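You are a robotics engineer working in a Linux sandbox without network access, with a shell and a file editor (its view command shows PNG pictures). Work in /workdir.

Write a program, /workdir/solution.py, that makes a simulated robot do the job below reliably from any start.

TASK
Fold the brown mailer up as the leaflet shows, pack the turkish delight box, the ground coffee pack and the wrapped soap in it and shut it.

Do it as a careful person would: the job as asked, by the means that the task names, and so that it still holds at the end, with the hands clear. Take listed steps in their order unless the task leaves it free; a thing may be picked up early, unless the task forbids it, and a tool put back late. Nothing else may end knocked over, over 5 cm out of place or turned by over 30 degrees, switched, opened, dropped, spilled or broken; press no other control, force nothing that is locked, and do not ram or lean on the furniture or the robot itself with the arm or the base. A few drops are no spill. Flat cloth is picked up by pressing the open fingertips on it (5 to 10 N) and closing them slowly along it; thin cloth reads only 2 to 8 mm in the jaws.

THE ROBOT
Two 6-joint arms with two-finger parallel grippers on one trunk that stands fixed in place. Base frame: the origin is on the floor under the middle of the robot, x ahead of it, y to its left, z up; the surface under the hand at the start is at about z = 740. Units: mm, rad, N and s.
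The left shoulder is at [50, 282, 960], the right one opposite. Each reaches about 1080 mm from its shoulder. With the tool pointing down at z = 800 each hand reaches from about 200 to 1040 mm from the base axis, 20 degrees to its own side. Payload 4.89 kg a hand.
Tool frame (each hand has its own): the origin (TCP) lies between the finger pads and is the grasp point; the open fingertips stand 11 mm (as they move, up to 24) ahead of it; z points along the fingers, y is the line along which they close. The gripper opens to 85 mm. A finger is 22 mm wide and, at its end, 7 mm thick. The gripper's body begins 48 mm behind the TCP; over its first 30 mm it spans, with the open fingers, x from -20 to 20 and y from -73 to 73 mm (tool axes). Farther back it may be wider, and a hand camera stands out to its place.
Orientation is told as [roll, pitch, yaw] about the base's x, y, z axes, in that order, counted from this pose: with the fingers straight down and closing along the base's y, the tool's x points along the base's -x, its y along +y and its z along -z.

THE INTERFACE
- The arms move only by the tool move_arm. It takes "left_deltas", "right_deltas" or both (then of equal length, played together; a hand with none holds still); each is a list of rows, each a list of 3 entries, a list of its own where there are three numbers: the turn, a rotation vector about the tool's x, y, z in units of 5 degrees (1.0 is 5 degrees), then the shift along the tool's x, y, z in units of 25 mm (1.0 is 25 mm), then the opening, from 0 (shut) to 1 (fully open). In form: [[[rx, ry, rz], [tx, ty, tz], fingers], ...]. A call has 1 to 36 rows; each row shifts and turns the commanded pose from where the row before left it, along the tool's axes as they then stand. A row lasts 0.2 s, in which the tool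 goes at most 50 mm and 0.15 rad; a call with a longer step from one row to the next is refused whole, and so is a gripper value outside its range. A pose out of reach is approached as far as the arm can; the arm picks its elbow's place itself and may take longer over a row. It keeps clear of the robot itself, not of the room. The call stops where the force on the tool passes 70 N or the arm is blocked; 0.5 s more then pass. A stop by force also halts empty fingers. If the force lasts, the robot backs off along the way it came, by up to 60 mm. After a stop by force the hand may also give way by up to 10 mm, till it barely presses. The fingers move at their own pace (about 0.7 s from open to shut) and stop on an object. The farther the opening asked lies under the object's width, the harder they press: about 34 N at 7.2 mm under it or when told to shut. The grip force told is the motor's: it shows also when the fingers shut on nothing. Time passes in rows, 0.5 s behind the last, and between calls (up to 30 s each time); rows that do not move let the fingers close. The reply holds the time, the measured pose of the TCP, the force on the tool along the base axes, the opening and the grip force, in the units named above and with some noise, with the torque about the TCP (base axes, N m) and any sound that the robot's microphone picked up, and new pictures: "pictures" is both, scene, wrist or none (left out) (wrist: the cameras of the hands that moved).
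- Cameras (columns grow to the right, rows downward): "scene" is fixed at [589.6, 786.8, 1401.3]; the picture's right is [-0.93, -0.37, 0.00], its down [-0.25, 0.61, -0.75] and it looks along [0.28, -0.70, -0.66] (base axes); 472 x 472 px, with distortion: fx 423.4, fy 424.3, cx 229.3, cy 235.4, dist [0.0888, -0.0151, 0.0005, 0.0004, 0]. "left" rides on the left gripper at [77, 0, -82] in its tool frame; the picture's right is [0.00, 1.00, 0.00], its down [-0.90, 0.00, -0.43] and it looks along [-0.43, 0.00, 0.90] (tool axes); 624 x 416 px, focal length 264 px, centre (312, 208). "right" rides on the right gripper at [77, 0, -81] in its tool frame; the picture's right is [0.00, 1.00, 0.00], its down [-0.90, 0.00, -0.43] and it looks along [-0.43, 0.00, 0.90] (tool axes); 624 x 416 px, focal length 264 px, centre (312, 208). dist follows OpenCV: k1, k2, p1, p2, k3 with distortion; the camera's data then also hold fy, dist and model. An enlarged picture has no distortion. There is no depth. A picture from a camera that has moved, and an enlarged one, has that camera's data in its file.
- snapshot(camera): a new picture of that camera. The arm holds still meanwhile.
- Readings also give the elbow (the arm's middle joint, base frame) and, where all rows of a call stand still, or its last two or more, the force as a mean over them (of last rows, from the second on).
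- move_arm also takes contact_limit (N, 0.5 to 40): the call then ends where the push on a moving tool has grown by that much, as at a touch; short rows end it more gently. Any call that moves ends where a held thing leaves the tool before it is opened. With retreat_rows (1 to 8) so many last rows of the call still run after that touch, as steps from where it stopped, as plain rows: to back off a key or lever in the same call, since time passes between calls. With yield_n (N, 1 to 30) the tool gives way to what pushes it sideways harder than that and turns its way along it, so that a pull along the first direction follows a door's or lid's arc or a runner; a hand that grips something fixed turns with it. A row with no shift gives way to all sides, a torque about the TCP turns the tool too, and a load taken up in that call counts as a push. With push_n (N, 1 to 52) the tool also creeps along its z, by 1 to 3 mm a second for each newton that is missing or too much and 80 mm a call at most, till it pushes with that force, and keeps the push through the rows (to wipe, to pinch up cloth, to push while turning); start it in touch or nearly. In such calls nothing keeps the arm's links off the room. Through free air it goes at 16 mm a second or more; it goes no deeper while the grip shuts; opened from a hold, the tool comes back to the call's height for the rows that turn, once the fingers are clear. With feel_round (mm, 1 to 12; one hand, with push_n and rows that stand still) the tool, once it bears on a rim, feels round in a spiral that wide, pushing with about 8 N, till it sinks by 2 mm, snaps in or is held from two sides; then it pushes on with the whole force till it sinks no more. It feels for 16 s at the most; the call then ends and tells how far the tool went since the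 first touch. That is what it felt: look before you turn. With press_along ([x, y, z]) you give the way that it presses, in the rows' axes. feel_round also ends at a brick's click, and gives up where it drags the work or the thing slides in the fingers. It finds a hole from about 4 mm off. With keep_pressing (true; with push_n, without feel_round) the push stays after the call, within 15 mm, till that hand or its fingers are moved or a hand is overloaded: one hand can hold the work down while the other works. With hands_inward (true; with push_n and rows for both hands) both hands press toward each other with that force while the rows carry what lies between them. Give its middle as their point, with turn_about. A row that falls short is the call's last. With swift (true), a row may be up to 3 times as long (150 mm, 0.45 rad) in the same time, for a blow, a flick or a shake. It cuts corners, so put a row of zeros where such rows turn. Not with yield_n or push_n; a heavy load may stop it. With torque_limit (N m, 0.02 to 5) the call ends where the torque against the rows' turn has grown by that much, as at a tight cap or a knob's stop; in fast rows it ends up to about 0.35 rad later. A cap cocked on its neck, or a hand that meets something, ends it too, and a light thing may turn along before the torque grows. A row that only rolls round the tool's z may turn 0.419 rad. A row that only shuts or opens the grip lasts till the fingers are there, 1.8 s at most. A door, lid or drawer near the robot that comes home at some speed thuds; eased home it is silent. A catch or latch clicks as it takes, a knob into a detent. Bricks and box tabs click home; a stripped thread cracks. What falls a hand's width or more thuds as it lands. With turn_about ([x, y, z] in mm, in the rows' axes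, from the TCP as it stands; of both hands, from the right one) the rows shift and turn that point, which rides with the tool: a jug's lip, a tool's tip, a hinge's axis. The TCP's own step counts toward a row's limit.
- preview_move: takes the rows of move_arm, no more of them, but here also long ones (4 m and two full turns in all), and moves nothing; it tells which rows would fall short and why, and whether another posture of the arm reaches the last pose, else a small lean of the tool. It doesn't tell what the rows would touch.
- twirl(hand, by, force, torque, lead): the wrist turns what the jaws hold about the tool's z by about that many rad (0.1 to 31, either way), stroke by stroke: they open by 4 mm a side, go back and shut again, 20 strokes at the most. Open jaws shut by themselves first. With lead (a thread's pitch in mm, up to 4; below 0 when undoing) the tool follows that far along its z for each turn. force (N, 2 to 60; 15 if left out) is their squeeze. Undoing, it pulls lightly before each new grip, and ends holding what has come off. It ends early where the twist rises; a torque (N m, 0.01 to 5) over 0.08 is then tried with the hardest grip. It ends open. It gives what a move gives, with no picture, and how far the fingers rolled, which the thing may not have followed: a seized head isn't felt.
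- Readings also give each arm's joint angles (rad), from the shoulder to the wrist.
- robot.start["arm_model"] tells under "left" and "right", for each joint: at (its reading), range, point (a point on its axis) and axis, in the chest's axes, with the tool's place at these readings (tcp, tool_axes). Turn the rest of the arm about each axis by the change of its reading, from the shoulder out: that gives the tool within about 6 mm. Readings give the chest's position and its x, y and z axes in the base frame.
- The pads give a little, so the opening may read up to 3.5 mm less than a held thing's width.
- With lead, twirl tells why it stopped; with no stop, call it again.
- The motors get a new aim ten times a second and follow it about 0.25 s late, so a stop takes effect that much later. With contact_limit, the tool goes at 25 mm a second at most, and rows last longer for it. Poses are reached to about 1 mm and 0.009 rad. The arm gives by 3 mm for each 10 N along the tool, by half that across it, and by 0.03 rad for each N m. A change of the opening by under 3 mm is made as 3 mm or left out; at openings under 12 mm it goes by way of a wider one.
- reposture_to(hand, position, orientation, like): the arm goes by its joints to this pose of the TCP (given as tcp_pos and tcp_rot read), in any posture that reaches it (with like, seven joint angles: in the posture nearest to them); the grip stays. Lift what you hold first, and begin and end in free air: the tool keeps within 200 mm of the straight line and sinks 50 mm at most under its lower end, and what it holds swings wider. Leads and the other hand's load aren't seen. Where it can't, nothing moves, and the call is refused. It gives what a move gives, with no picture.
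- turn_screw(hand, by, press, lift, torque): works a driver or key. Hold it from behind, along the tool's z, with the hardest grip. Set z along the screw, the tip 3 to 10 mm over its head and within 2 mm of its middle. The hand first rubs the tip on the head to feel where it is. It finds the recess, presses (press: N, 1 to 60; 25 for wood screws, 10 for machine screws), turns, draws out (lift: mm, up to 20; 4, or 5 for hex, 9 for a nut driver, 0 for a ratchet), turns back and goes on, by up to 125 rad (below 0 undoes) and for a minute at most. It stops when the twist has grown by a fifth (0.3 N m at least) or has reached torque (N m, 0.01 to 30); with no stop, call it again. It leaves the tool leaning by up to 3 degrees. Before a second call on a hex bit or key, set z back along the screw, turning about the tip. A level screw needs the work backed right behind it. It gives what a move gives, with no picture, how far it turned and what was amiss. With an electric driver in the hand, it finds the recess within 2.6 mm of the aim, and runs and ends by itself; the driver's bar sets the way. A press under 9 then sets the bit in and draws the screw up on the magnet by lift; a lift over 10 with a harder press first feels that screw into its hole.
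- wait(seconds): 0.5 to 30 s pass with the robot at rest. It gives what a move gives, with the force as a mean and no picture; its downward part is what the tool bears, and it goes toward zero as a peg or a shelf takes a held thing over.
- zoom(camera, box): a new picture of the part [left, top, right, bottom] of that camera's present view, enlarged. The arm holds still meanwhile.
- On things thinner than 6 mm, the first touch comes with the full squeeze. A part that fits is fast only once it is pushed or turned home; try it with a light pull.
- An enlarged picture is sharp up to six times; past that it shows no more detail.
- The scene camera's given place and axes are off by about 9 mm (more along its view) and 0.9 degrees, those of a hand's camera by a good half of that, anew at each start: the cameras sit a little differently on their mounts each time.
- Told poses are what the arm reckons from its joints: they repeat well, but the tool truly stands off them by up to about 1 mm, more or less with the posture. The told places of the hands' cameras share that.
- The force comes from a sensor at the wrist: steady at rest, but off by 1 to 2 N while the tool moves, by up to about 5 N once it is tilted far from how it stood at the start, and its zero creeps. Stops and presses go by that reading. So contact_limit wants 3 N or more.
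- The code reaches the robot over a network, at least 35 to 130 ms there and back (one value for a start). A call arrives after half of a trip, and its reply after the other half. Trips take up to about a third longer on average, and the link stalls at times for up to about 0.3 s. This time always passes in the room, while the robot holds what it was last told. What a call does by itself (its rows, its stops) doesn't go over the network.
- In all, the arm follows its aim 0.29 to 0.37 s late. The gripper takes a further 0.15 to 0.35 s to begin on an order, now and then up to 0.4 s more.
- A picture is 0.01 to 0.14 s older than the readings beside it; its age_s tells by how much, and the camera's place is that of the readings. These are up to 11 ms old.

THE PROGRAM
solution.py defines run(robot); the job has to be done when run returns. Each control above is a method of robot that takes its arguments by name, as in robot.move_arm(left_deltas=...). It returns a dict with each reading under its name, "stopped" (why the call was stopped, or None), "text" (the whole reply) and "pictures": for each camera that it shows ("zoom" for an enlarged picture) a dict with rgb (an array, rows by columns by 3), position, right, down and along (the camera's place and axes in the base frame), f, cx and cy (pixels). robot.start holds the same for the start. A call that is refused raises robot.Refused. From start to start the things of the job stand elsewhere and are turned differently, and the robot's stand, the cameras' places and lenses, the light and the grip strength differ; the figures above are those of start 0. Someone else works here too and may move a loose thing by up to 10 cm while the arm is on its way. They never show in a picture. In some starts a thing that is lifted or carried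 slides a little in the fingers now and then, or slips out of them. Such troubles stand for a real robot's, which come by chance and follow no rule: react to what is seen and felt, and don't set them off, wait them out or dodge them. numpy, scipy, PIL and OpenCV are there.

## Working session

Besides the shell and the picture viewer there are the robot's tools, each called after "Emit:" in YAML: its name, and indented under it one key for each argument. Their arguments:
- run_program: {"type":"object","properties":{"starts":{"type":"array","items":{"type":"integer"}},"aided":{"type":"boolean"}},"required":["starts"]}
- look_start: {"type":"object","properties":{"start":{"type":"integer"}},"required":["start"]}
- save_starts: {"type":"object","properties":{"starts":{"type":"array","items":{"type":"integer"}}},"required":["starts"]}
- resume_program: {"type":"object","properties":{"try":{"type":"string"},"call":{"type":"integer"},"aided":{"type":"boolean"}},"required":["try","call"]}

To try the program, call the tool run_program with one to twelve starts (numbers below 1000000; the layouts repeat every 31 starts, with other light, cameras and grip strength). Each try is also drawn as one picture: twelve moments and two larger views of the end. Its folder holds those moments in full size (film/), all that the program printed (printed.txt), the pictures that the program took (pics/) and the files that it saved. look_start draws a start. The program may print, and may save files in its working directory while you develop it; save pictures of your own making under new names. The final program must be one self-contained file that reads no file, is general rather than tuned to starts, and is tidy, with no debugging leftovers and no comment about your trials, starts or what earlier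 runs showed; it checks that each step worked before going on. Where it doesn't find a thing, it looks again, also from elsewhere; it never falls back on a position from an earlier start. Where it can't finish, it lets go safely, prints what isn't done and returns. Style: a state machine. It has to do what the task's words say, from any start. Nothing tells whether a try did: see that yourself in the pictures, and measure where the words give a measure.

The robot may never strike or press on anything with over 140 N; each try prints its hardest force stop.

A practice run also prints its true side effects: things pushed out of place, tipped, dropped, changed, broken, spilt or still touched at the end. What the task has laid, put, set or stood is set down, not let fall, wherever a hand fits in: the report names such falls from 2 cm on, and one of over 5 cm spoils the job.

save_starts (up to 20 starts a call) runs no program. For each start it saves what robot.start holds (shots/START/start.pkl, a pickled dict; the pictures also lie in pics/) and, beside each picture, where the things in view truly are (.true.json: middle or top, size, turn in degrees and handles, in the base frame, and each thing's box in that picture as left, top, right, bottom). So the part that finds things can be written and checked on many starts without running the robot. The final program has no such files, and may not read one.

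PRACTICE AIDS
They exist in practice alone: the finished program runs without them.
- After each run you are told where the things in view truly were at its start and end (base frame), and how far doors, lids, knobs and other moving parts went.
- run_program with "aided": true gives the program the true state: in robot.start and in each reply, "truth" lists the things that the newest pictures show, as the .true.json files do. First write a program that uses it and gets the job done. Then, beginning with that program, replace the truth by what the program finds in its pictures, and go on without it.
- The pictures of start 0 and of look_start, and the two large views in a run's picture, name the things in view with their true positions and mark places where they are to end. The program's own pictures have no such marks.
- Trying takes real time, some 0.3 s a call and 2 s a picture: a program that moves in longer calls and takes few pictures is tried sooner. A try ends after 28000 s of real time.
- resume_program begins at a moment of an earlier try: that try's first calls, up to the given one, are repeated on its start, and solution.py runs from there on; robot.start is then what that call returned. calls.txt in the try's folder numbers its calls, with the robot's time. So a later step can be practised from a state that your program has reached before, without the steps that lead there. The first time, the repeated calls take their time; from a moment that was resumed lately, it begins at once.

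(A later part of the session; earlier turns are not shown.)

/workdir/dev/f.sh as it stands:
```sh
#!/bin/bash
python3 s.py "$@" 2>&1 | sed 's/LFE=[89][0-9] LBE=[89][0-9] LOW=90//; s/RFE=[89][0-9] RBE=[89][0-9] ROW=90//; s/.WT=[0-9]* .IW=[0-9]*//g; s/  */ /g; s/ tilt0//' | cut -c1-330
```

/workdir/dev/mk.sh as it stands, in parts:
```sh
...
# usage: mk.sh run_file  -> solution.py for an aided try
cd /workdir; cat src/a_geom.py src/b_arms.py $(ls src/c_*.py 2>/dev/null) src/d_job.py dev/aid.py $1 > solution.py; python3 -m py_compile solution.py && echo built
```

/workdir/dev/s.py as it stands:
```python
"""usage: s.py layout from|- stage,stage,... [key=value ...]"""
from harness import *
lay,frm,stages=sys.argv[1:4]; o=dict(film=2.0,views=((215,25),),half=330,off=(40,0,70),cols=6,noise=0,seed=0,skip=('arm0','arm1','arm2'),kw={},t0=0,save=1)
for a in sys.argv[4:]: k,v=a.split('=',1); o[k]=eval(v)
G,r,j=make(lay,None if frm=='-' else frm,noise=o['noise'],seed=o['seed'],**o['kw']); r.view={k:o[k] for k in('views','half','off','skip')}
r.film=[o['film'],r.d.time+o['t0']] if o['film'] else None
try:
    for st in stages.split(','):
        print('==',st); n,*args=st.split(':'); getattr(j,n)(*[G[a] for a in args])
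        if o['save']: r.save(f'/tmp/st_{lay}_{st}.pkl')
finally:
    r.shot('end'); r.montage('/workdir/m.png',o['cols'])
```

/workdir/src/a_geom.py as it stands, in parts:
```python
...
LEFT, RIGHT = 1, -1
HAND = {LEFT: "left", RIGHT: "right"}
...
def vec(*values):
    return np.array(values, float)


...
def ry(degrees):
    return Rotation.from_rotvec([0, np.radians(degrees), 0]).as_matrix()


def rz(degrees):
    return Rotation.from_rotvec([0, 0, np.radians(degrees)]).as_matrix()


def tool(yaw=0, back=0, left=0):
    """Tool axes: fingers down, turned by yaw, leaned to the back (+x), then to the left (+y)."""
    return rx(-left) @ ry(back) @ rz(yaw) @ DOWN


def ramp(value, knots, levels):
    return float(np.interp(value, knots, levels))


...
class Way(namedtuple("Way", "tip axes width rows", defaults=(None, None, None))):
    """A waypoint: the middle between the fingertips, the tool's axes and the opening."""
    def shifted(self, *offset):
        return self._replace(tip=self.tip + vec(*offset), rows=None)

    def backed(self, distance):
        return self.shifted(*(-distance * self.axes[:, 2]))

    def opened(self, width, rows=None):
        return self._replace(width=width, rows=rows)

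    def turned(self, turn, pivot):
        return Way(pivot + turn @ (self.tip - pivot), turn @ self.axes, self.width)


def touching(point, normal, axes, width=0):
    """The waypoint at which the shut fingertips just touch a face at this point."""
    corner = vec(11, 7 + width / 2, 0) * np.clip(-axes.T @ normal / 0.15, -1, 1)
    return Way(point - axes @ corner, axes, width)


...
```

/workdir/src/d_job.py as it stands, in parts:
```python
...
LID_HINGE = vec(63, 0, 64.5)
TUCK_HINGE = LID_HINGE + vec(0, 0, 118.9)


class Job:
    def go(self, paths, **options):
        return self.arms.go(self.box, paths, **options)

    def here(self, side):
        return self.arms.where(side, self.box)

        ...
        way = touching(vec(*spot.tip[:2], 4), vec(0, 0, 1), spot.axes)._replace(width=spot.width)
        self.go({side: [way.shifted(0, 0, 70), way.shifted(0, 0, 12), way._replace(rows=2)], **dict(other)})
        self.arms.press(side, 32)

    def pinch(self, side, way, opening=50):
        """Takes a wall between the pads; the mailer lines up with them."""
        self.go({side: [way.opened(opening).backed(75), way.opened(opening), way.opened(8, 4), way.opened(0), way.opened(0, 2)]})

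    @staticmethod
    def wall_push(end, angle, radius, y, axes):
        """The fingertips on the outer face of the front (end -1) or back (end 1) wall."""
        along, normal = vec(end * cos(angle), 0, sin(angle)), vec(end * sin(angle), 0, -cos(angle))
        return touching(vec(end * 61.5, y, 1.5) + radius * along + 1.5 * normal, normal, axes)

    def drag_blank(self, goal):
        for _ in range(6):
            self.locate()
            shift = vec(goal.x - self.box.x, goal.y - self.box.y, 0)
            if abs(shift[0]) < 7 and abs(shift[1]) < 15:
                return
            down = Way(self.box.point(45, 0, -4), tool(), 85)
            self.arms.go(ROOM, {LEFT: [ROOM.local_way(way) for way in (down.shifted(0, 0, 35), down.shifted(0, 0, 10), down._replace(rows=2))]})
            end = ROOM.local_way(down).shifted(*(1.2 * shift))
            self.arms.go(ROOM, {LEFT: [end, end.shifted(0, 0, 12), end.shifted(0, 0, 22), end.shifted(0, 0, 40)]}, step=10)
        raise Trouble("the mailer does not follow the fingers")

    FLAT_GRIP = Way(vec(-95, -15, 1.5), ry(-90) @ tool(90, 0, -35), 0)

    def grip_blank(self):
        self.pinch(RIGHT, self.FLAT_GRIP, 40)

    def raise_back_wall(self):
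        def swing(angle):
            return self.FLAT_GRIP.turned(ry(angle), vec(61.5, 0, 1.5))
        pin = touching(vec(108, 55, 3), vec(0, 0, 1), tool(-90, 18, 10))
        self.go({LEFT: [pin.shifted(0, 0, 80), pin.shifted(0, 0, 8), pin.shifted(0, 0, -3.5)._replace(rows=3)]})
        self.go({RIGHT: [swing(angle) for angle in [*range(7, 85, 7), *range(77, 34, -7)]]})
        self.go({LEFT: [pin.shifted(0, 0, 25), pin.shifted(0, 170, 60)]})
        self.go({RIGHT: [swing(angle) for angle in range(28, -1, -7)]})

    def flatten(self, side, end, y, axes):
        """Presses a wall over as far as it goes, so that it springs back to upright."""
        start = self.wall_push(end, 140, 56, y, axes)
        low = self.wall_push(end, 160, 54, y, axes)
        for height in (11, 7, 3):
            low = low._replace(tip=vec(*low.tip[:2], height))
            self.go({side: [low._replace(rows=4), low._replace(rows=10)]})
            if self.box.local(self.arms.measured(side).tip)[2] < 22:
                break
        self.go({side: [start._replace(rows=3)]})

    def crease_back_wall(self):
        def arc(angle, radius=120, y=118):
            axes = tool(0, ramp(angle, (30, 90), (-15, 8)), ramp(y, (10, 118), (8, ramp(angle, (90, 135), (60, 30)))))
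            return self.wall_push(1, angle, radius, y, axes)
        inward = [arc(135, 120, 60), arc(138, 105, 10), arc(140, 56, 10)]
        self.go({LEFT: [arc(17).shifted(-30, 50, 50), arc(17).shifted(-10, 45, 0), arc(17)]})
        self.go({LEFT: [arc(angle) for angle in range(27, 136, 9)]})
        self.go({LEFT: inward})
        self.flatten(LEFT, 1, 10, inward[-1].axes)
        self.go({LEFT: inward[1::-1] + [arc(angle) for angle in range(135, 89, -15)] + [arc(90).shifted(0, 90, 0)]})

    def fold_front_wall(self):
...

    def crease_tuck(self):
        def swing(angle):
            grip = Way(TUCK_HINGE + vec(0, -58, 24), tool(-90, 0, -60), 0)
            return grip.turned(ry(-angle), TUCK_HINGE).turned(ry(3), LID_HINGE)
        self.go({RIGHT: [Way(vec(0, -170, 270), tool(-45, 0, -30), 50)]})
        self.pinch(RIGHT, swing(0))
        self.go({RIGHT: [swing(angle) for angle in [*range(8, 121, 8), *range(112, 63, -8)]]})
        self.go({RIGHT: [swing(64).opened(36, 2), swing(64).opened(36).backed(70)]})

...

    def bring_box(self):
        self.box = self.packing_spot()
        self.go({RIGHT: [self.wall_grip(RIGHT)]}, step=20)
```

View /workdir/m.png

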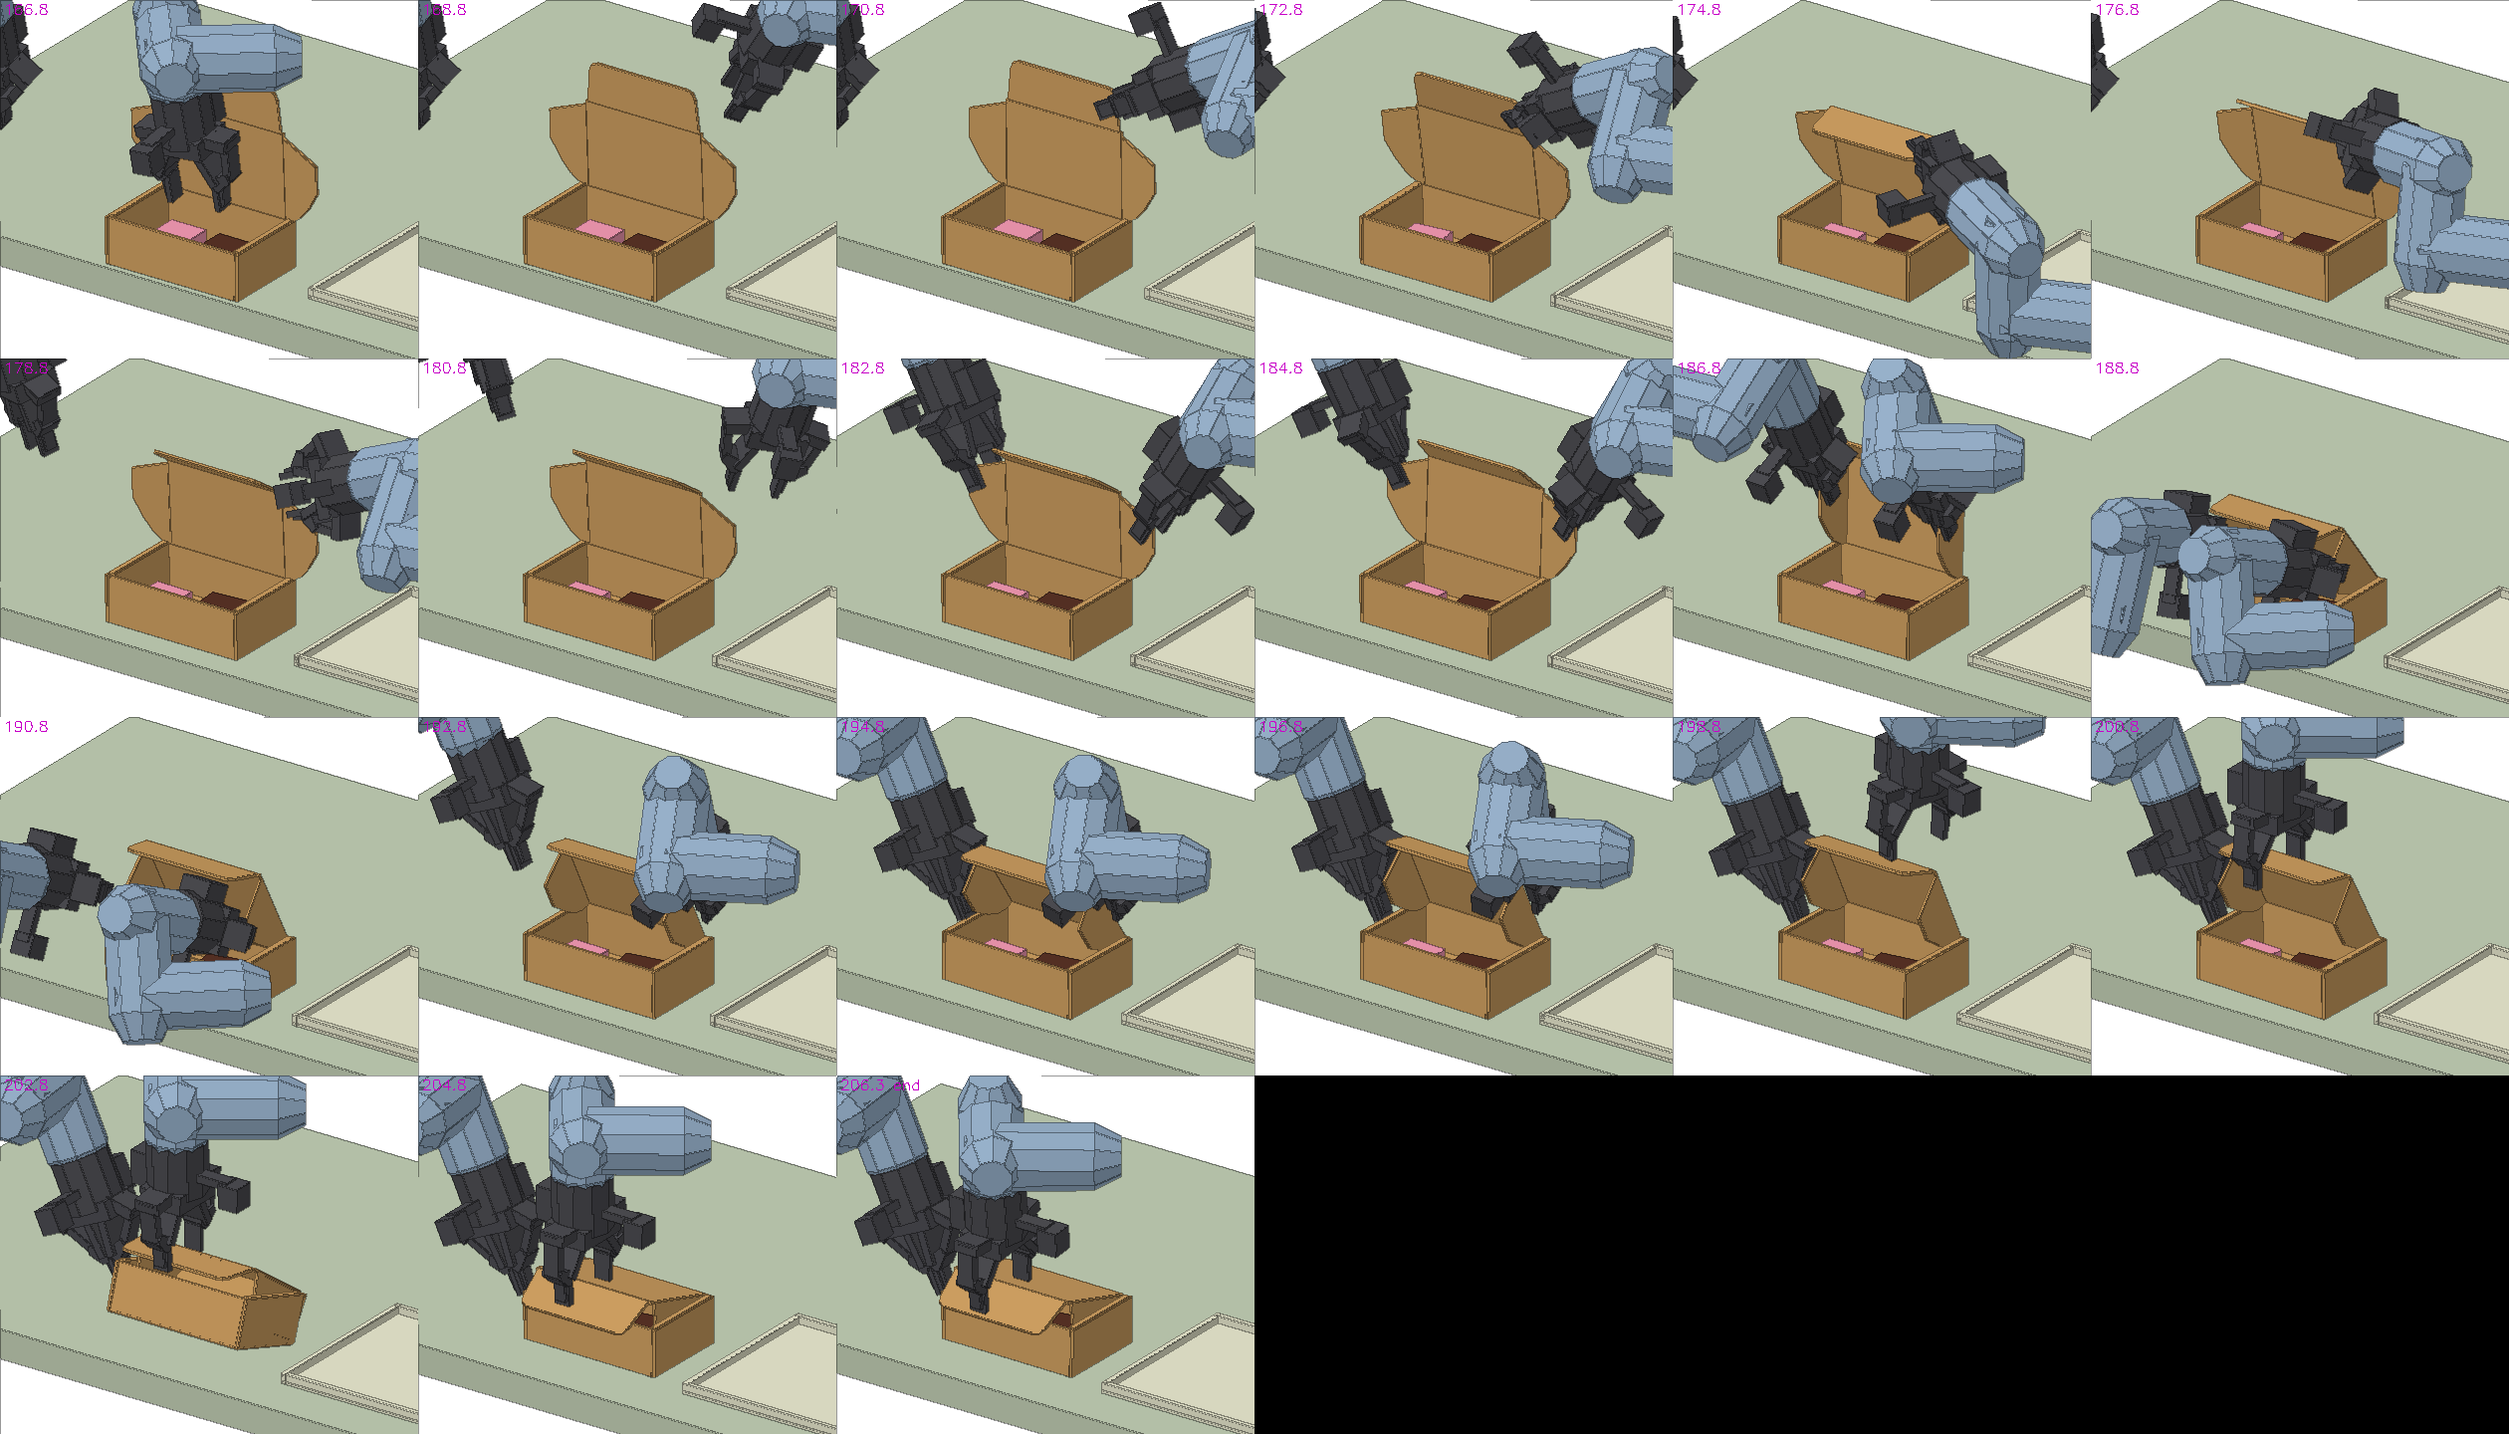

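```bash
cd /workdir; python3 - <<'EOF'
s=open('src/d_job.py').read()
a=s.index('    def crease_tuck'); b=s.index('    def bring_box')
s=s[:a]+'''    @staticmethod
    def wing_grip(side, wing=0, lid=-3):
        grip = Way(LID_HINGE + vec(0, 122 * side, 70), tool(-90 * side, 0, 30 * side), 0)
        return grip.turned(rz(wing * side), LID_HINGE + vec(0, 87.3 * side, 0)).turned(ry(-lid), LID_HINGE)

    def take_wing(self, side):
        self.go({side: [Way(vec(10, 190 * side, 215), tool(-45 * side, 0, 20 * side), 50)]})
        self.pinch(side, self.wing_grip(side))

    def crease_tuck(self):
        def arc(angle):
            turn = ry(3 - angle)
            point = LID_HINGE + ry(3) @ vec(0, -50, 118.9) + turn @ vec(1.5, 0, 40)
            return touching(point, turn @ vec(1, 0, 0), tool(0, ramp(angle, (0, 120), (8, -12)), 20))
        start = arc(0).shifted(25, 0, 0)
        self.go({LEFT: [Way(vec(0, 150, 280), start.axes, 0), start.shifted(0, 0, 55), start]})
        self.go({LEFT: [arc(angle) for angle in range(0, 121, 12)]})
        self.go({LEFT: [arc(angle) for angle in range(105, 59, -15)] + [arc(60).shifted(-10, 0, 35), arc(60).shifted(-10, 190, 35)]})

    def enter_wings(self):
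        def both(ways):
            self.go({side: ways(side) for side in HAND})
        both(lambda side: [self.wing_grip(side, angle) for angle in range(0, 97, 8)])
        both(lambda side: [self.wing_grip(side, 96, angle) for angle in range(0, 43, 6)])
        last = {side: self.wing_grip(side, 88, 42) for side in HAND}
        both(lambda side: [last[side], last[side].opened(24, 2), last[side].opened(24).backed(55)])
        both(lambda side: [Way(vec(-80, 190 * side, 170), tool(0, -30, 15 * side), 24)])

    def shut_lid(self):
        def straddle(lid, tuck, width):
            """The front fingertip on the tuck flap; the other one is over the lid."""
            turn = ry(-ramp(lid, (40, 68), (5, 18)))
            point = LID_HINGE + ry(-lid) @ (vec(0, -5, 118.9) + ry(-tuck) @ vec(1.5, 0, 34))
            return Way(point + turn @ vec(width / 2, 9, 4), turn @ tool(90, 0, -25), width)
        stop = Way(vec(73, 15, 36), ry(28) @ tool(0, 0, 20), 85)
        first = straddle(26, 60, 80)
        self.go({LEFT: [Way(vec(110, 200, 150), stop.axes, 85), stop.shifted(40, 0, 60), stop.shifted(12, 0, 5), stop]})
        self.go({RIGHT: [first.shifted(0, -130, 45), first.shifted(0, 0, 35), first.shifted(0, 0, 10)]})
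        self.go({RIGHT: [first, straddle(30, 75, 80), straddle(34, 90, 80), straddle(38, 102, 80), straddle(44, 112, 78)]}, step=10)
        self.go({RIGHT: [straddle(50, 112, 72), straddle(56, 112, 66), straddle(60, 112, 62)]}, step=8)
        self.go({RIGHT: [straddle(64, 110, 58), straddle(69, 107, 58)]}, step=5)
        end = straddle(69, 107, 58)
        end = end.opened(80).shifted(*(ry(-18) @ vec(-11, 0, 0)))
        self.go({RIGHT: [end._replace(rows=2), end._replace(tip=vec(*end.tip[:2], 54))]}, step=6)
        self.go({RIGHT: [end.shifted(0, 0, 30), end.shifted(0, -150, 90)], LEFT: [stop.shifted(20, 0, 20), stop.shifted(20, 100, 100)]})

'''+s[b:]
s=s.replace("TUCK_HINGE = LID_HINGE + vec(0, 0, 118.9)\n","")
open('src/d_job.py','w').write(s)
EOF
cd dev; ./f.sh far goods take_wing:RIGHT,crease_tuck,locate,take_wing:LEFT,enter_wings,locate,shut_lid film=2.0 half=260 off="(20,0,110)" t0=4
```

```text
== take_wing:RIGHT
168.5 L189 (746.9,229.7,-0.0) th0.0 FW=91 BW=90 LID=3 RLW=9 | 
171.8 L27 (737.6,223.8,1.4) th5.4 tilt1 FW=92 BW=87 RLW=6 | r.pada/RLW:41 r.padb/RLW:41
== crease_tuck
174.7 L198 (741.6,224.7,1.9) th4.0 tilt1 FW=92 BW=89 RLW=4 | r.pada/RLW:46 r.padb/RLW:47
177.2 L199 (725.2,207.3,-0.0) th14.0 FW=92 BW=85 TF=126 RLW=14 | r.pada/RLW:43 r.padb/RLW:44 l.padb/TF:6 l.pada/TF:16
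179.5 L200 (735.0,216.9,0.1) th7.4 FW=92 BW=87 TF=63 RLW=7 | l.pada/TF:7 r.pada/RLW:44 r.padb/RLW:46
== locate
== take_wing:LEFT
180.8 L189 (738.5,218.8,0.0) th6.1 FW=92 BW=88 TF=64 RLW=6 | r.pada/RLW:49 r.padb/RLW:48
184.1 L27 (732.2,217.5,1.2) th7.8 tilt1 FW=92 BW=85 TF=63 RLW=8 | r.pada/RLW:54 r.padb/RLW:61 l.pada/LLW:50 l.padb/LLW:55
== enter_wings
187.0 L204 (731.7,218.9,0.7) th6.2 FW=92 BW=86 TF=63 LLW=97 RLW=95 | l.pada/LLW:38 l.padb/LLW:37 r.pada/RLW:38 r.padb/RLW:39
188.9 L204 (737.0,218.6,0.9) th7.0 tilt1 FW=92 BW=92 LID=40 TF=63 LLW=97 RLW=95 | l.pada/LLW:38 l.padb/LLW:38 r.pada/RLW:39 r.padb/RLW:38
190.2 L204 (737.0,217.2,-0.0) th7.3 FW=92 BW=92 LID=27 TF=63 LLW=87 RLW=87 | l.pada/LLW:35 l.padb/LLW:38 r.pada/RLW:37 r.padb/RLW:35
191.7 L204 (737.0,217.2,-0.0) th7.3 FW=92 BW=92 LID=26 TF=63 LLW=87 RLW=87 | 
== locate
== shut_lid
195.2 L219 (732.5,216.0,-0.0) th9.5 FW=92 BW=92 LID=23 TF=63 LLW=86 RLW=86 | l.pada/BW:7
198.7 L220 (732.5,216.0,-0.0) th9.5 FW=92 BW=92 LID=21 TF=63 LLW=86 RLW=86 | l.pada/BW:0
200.8 L221 (732.5,216.0,-0.0) th9.5 FW=92 BW=92 LID=34 TF=119 LLW=88 RLW=88 | l.pada/BW:0 r.pada/TF:4
202.3 L222 (727.2,215.3,-0.0) th9.6 FW=92 BW=92 LID=32 TF=106 LLW=87 RLW=87 | l.pada/BW:1 r.pada/TF:15 r.padb/LID:33
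203.4 L223 (722.5,215.0,-0.0) th9.5 FW=92 BW=92 LID=55 TF=127 LLW=88 RLW=88 | r.padb/LID:47 r.pada/TF:19
205.1 L226 (726.6,216.0,-0.0) th8.7 FW=92 BW=92 LID=67 TF=97 LLW=89 RLW=89 | r.padb/LID:66 r.pada/TF:37
206.6 L227 (741.6,215.5,-0.0) th8.5 FW=92 BW=92 LID=45 TF=68 LLW=88 RLW=88 | r.padb/LID:58 r.pada/TF:43
```

View /workdir/m.png

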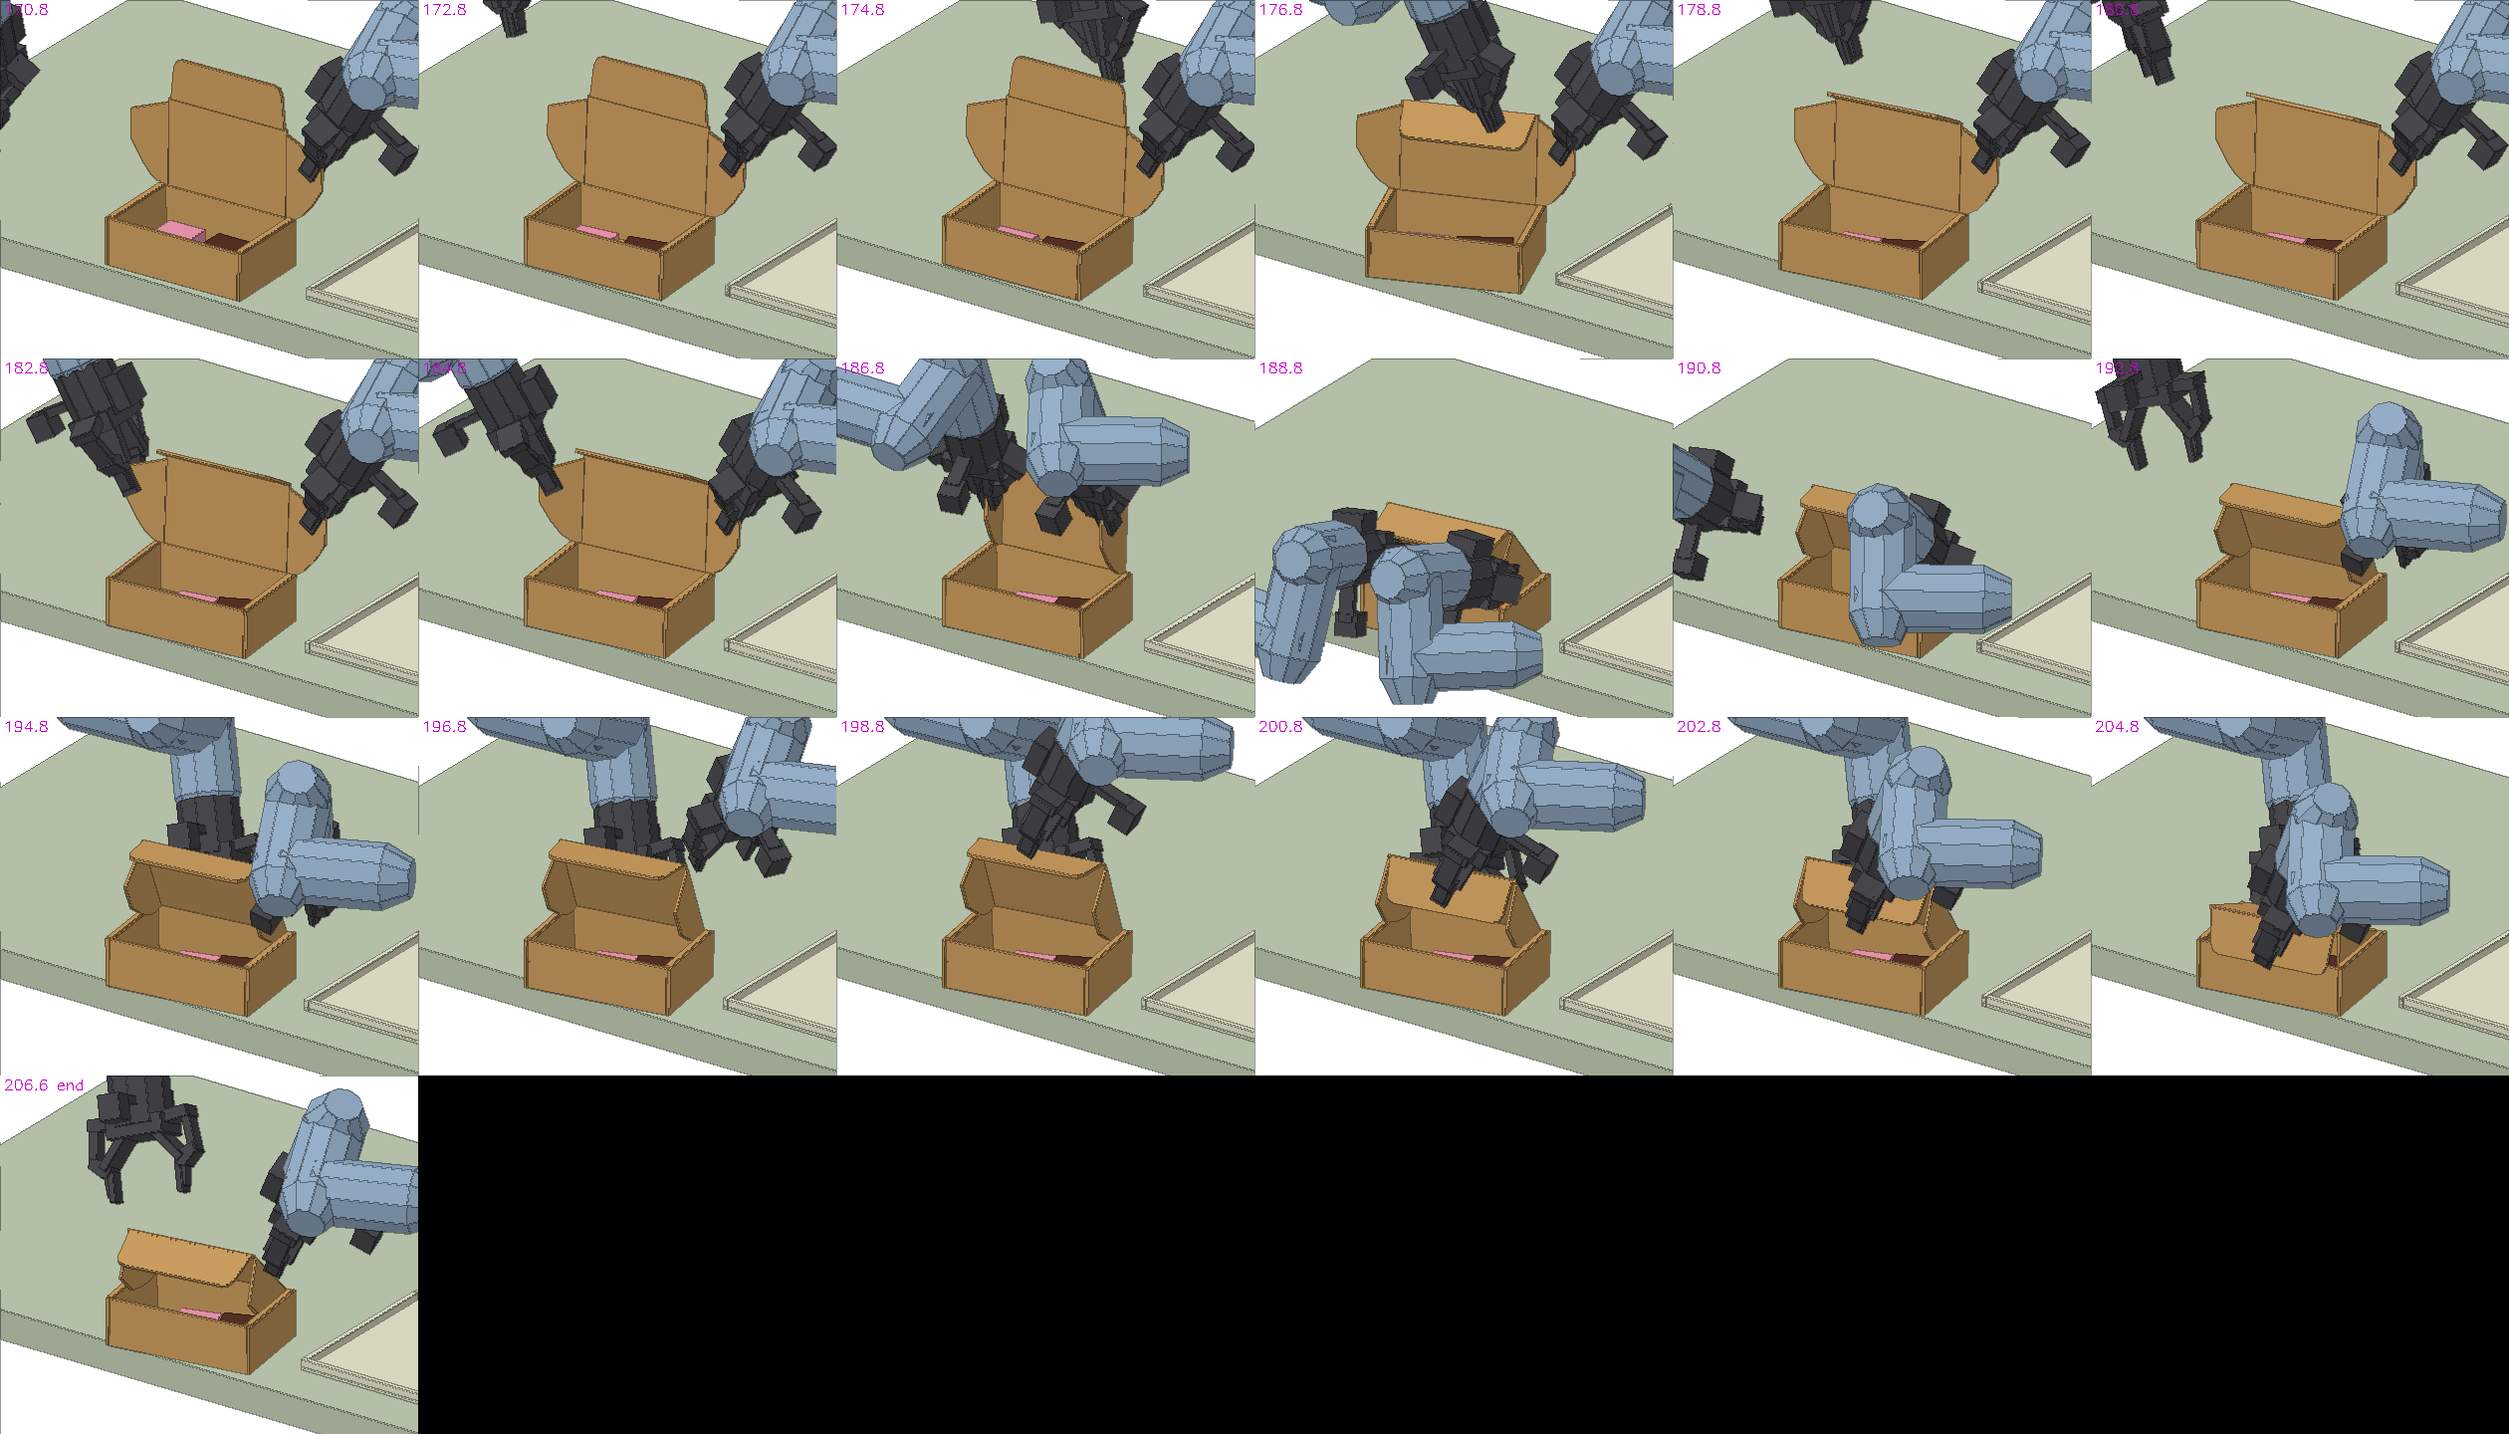

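```bash
cd /workdir/dev; ./f.sh far enter_wings locate,shut_lid film=0.5 half=130 off="(0,0,110)" t0=7 views="((-81,0),)" skip="('arm','RLW','ROW','RIW','RWT','RFE','RBE','cam','stalk','tray')" cols=6 save=0 | tail -6
```

```text
198.7 L220 (732.5,215.8,-0.0) th9.4 FW=92 BW=92 LID=21 TF=63 LLW=86 RLW=86 | l.pada/BW:0
200.8 L221 (732.6,215.8,-0.0) th9.4 FW=92 BW=92 LID=34 TF=119 LLW=88 RLW=88 | l.pada/BW:0 r.pada/TF:4
202.3 L222 (727.3,215.2,-0.0) th9.6 FW=92 BW=92 LID=32 TF=106 LLW=87 RLW=87 | l.pada/BW:1 r.pada/TF:14 r.padb/LID:33
203.4 L223 (722.9,214.8,-0.0) th9.6 FW=92 BW=92 LID=55 TF=126 LLW=89 RLW=89 | r.padb/LID:47 r.pada/TF:19
205.1 L226 (731.1,216.1,-0.0) th8.5 FW=92 BW=92 LID=79 TF=85 LLW=89 RLW=88 | r.padb/LID:28 r.pada/TF:9
206.6 L227 (735.5,216.8,-0.0) th8.1 FW=92 BW=92 LID=69 TF=67 LLW=89 RLW=89 | r.padb/LID:15 r.pada/TF:9
```

View /workdir/m.png

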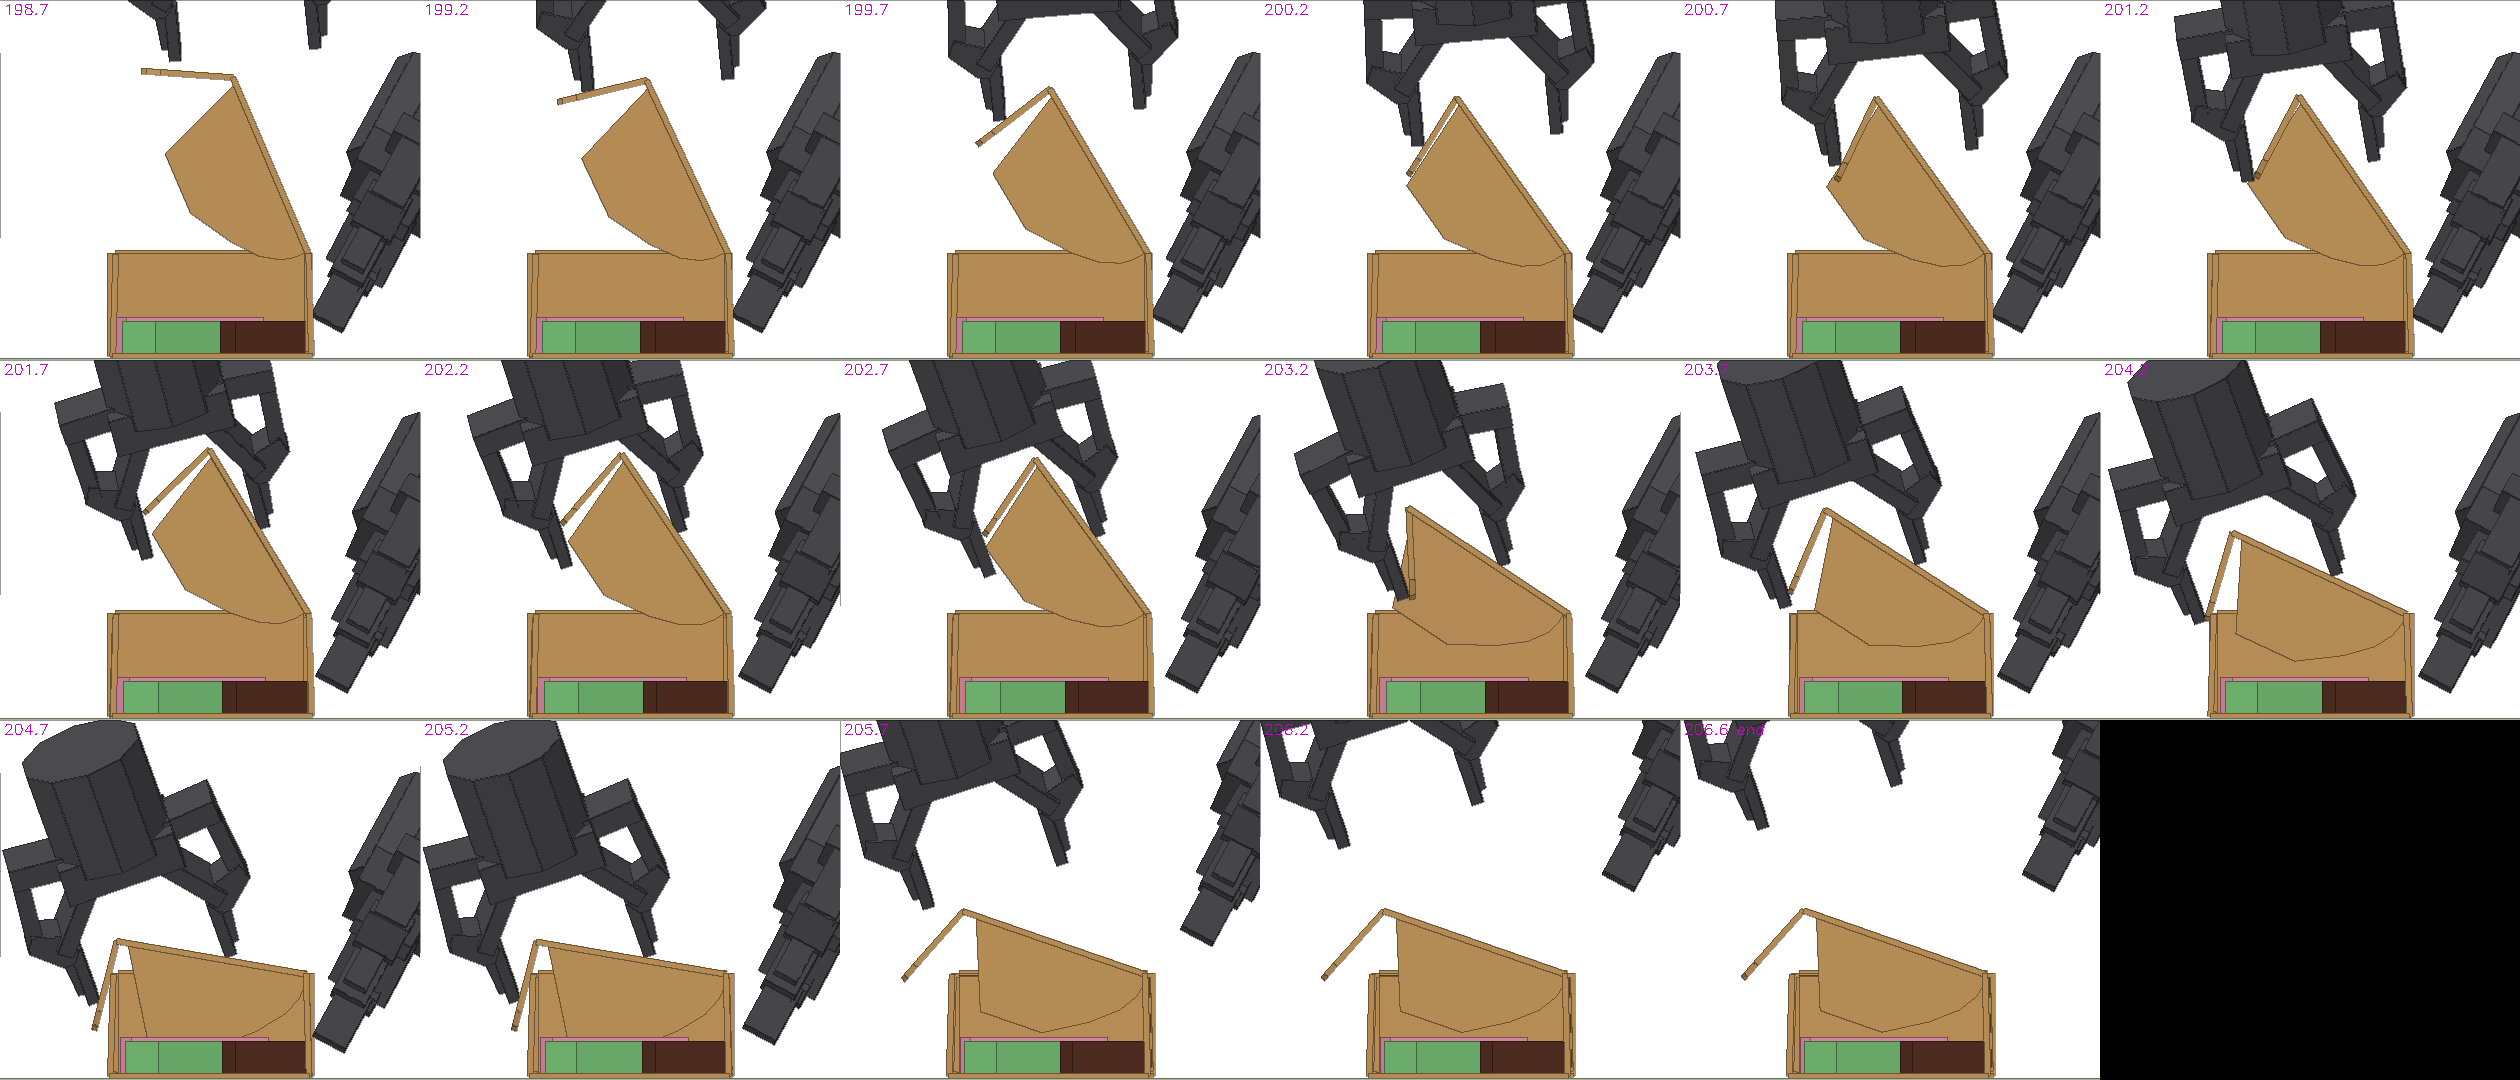

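```bash
cd /workdir; python3 - <<'EOF'
s=open('src/d_job.py').read()
a=s.index('    def shut_lid'); b=s.index('    def bring_box')
s=s[:a]+'''    def shut_lid(self):
        def straddle(lid, tuck, on_lid, on_tuck, wider=0):
            """One fingertip on the lid and one on the tuck flap, so far from the crease between them."""
            back = LID_HINGE + ry(-lid) @ vec(1.5, -5, 118.9 - on_lid)
            front = LID_HINGE + ry(-lid) @ (vec(0, -5, 118.9) + ry(-tuck) @ vec(1.5, 0, on_tuck))
            turn = ry(np.degrees(np.arctan2(front[2] - back[2], back[0] - front[0])))
            return Way((back + front) / 2 + turn @ vec(wider / 2, 9, 4), turn @ tool(90, 0, -25), np.linalg.norm(back - front) + abs(wider))
        stop = Way(vec(72, 15, 36), tool(0, 28, 20), 85)
        first = straddle(26, 63, 8, 40, 30)
        self.go({LEFT: [Way(vec(110, 200, 150), stop.axes, 85), stop.shifted(40, 0, 60), stop.shifted(12, 0, 5), stop]})
        self.go({RIGHT: [first.shifted(0, -130, 50), first.shifted(0, 0, 40), first.shifted(0, 0, 12)]})
        self.go({RIGHT: [first, straddle(32, 70, 14, 38, 8), straddle(40, 72, 18, 38), straddle(47, 75, 24, 37), straddle(54, 80, 32, 36)]}, step=10)
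        self.go({RIGHT: [straddle(54, 95, 42, 34), straddle(54, 105, 46, 33), straddle(54, 113, 48, 32)]}, step=4)
        self.go({RIGHT: [straddle(62, 112, 48, 32), straddle(70, 106, 48, 32)]}, step=5)
        self.go({RIGHT: [straddle(72, 104, 48, 32, -14), straddle(80, 95, 46, 32, -16), straddle(92, 88, 44, 20, -22)]}, step=5)
        end = self.here(RIGHT)
        self.go({RIGHT: [end.shifted(-5, 0, 50), end.shifted(0, -150, 120)], LEFT: [stop.shifted(20, 0, 20), stop.shifted(20, 100, 100)]})

'''+s[b:]
s=s.replace("self.pinch(side, self.wing_grip(side))","self.pinch(side, self.wing_grip(side), 80)").replace("vec(0, -50, 118.9)","vec(0, -58, 118.9)")
open('src/d_job.py','w').write(s)
EOF
cd dev; ./f.sh far goods take_wing:RIGHT,crease_tuck,take_wing:LEFT,enter_wings,locate,goods film=0; ./f.sh far enter_wings locate,shut_lid,goods film=0.6 half=130 off="(0,0,110)" t0=7 views="((-90,0),)" skip="('arm','RLW','ROW','RIW','RWT','RFE','RBE','cam','stalk','tray')" cols=6 save=0 | tail -9
```

```text
== take_wing:RIGHT
168.5 L189 (746.9,229.7,-0.0) th0.0 FW=91 BW=90 LID=3 RLW=9 | 
171.8 L27 (737.0,226.0,3.1) th4.9 tilt2 FW=92 BW=86 RLW=5 | r.pada/RLW:42 r.padb/RLW:45
== crease_tuck
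174.7 L198 (736.2,233.7,14.3) th5.3 tilt8 FW=92 BW=87 RLW=6 | r.pada/RLW:46 r.padb/RLW:44
177.2 L199 (703.4,161.6,12.3) th37.2 tilt12 FW=92 BW=77 LID=35 TF=95 RLW=37 | r.pada/RLW:54 r.padb/RLW:47 l.padb/TF:10 l.pada/TF:65
179.5 L200 (702.1,174.2,2.9) th30.8 tilt2 FW=92 BW=79 LID=10 TF=49 RLW=31 | l.pada/TF:29 r.pada/RLW:39 r.padb/RLW:42
== take_wing:LEFT
181.0 L189 (708.6,185.4,2.3) th25.3 tilt1 FW=92 BW=81 LID=7 TF=49 RLW=25 | r.pada/RLW:45 r.padb/RLW:45
184.3 L27 (714.1,193.8,-0.0) th18.9 FW=92 BW=81 LID=6 TF=49 RLW=19 | r.pada/RLW:43 r.padb/RLW:47
== enter_wings
187.2 L204 (718.1,221.6,0.7) th3.6 tilt1 FW=92 BW=77 LID=9 TF=46 LLW=124 RLW=101 | r.pada/RLW:37 r.padb/RLW:47 l.follb/LLW:15 l.carrierb/LLW:21 l.padb/LLW:15 l.linkb/TF:8 l.drvb/TF:5
189.1 L204 (726.4,229.7,2.4) th0.2 tilt2 FW=92 BW=77 LID=58 TF=46 LLW=122 RLW=96 | l.padb/LLW:11 r.pada/RLW:33 r.padb/RLW:42 l.carrierb/LLW:4
190.4 L204 (701.7,218.5,4.6) th-1.6 tilt10 FW=92 BW=92 LID=23 TF=46 LLW=107 RLW=87 | l.carrierb/LLW:3 r.pada/RLW:35 r.padb/RLW:36 l.follb/LLW:1
191.9 L204 (691.1,202.5,-0.0) th4.9 FW=92 BW=92 LID=23 TF=47 LLW=86 RLW=86 | l.follb/LLW:1 l.carrierb/LLW:1 r.pada/RLW:2
== locate
== goods
delight[-11.7 6.6 12.5] -161 coffee[ 30.1 -47.1 11.5] -74 soap[-14.8 -53.2 11.5] -74
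195.4 L220 (691.0,202.5,-0.0) th5.0 FW=92 BW=92 LID=23 TF=47 LLW=86 RLW=86 | l.pada/BW:1
198.9 L221 (691.0,202.5,-0.0) th5.0 FW=92 BW=92 LID=23 TF=50 LLW=87 RLW=86 | r.pada/TF:0
201.4 L222 (691.0,202.5,-0.0) th5.0 FW=92 BW=92 LID=52 TF=84 LLW=88 RLW=88 | r.pada/TF:3 l.pada/BW:0
202.9 L223 (692.1,202.5,-0.0) th5.5 FW=92 BW=92 LID=52 TF=115 LLW=88 RLW=88 | l.pada/BW:2 r.pada/TF:5 l.padb/BW:2 r.padb/LID:4
204.4 L224 (692.1,202.5,-0.0) th5.5 FW=92 BW=92 LID=67 TF=109 LLW=89 RLW=89 | l.pada/BW:1 l.padb/BW:1 r.pada/TF:4 r.padb/LID:7
206.5 L225 (691.6,202.5,1.1) th5.6 tilt4 FW=85 BW=92 LID=90 TF=89 LLW=89 RLW=88 | l.pada/BW:0 l.padb/BW:1 r.padb/LID:8 r.pada/FW:2
208.0 L227 (692.0,202.5,-0.0) th5.5 FW=86 BW=92 LID=90 TF=89 LLW=89 RLW=88 | 
== goods
delight[-9.9 6.4 12.5] -161 coffee[ 30.4 -47.7 11.5] -74 soap[-14.7 -53.3 11.5] -74
```

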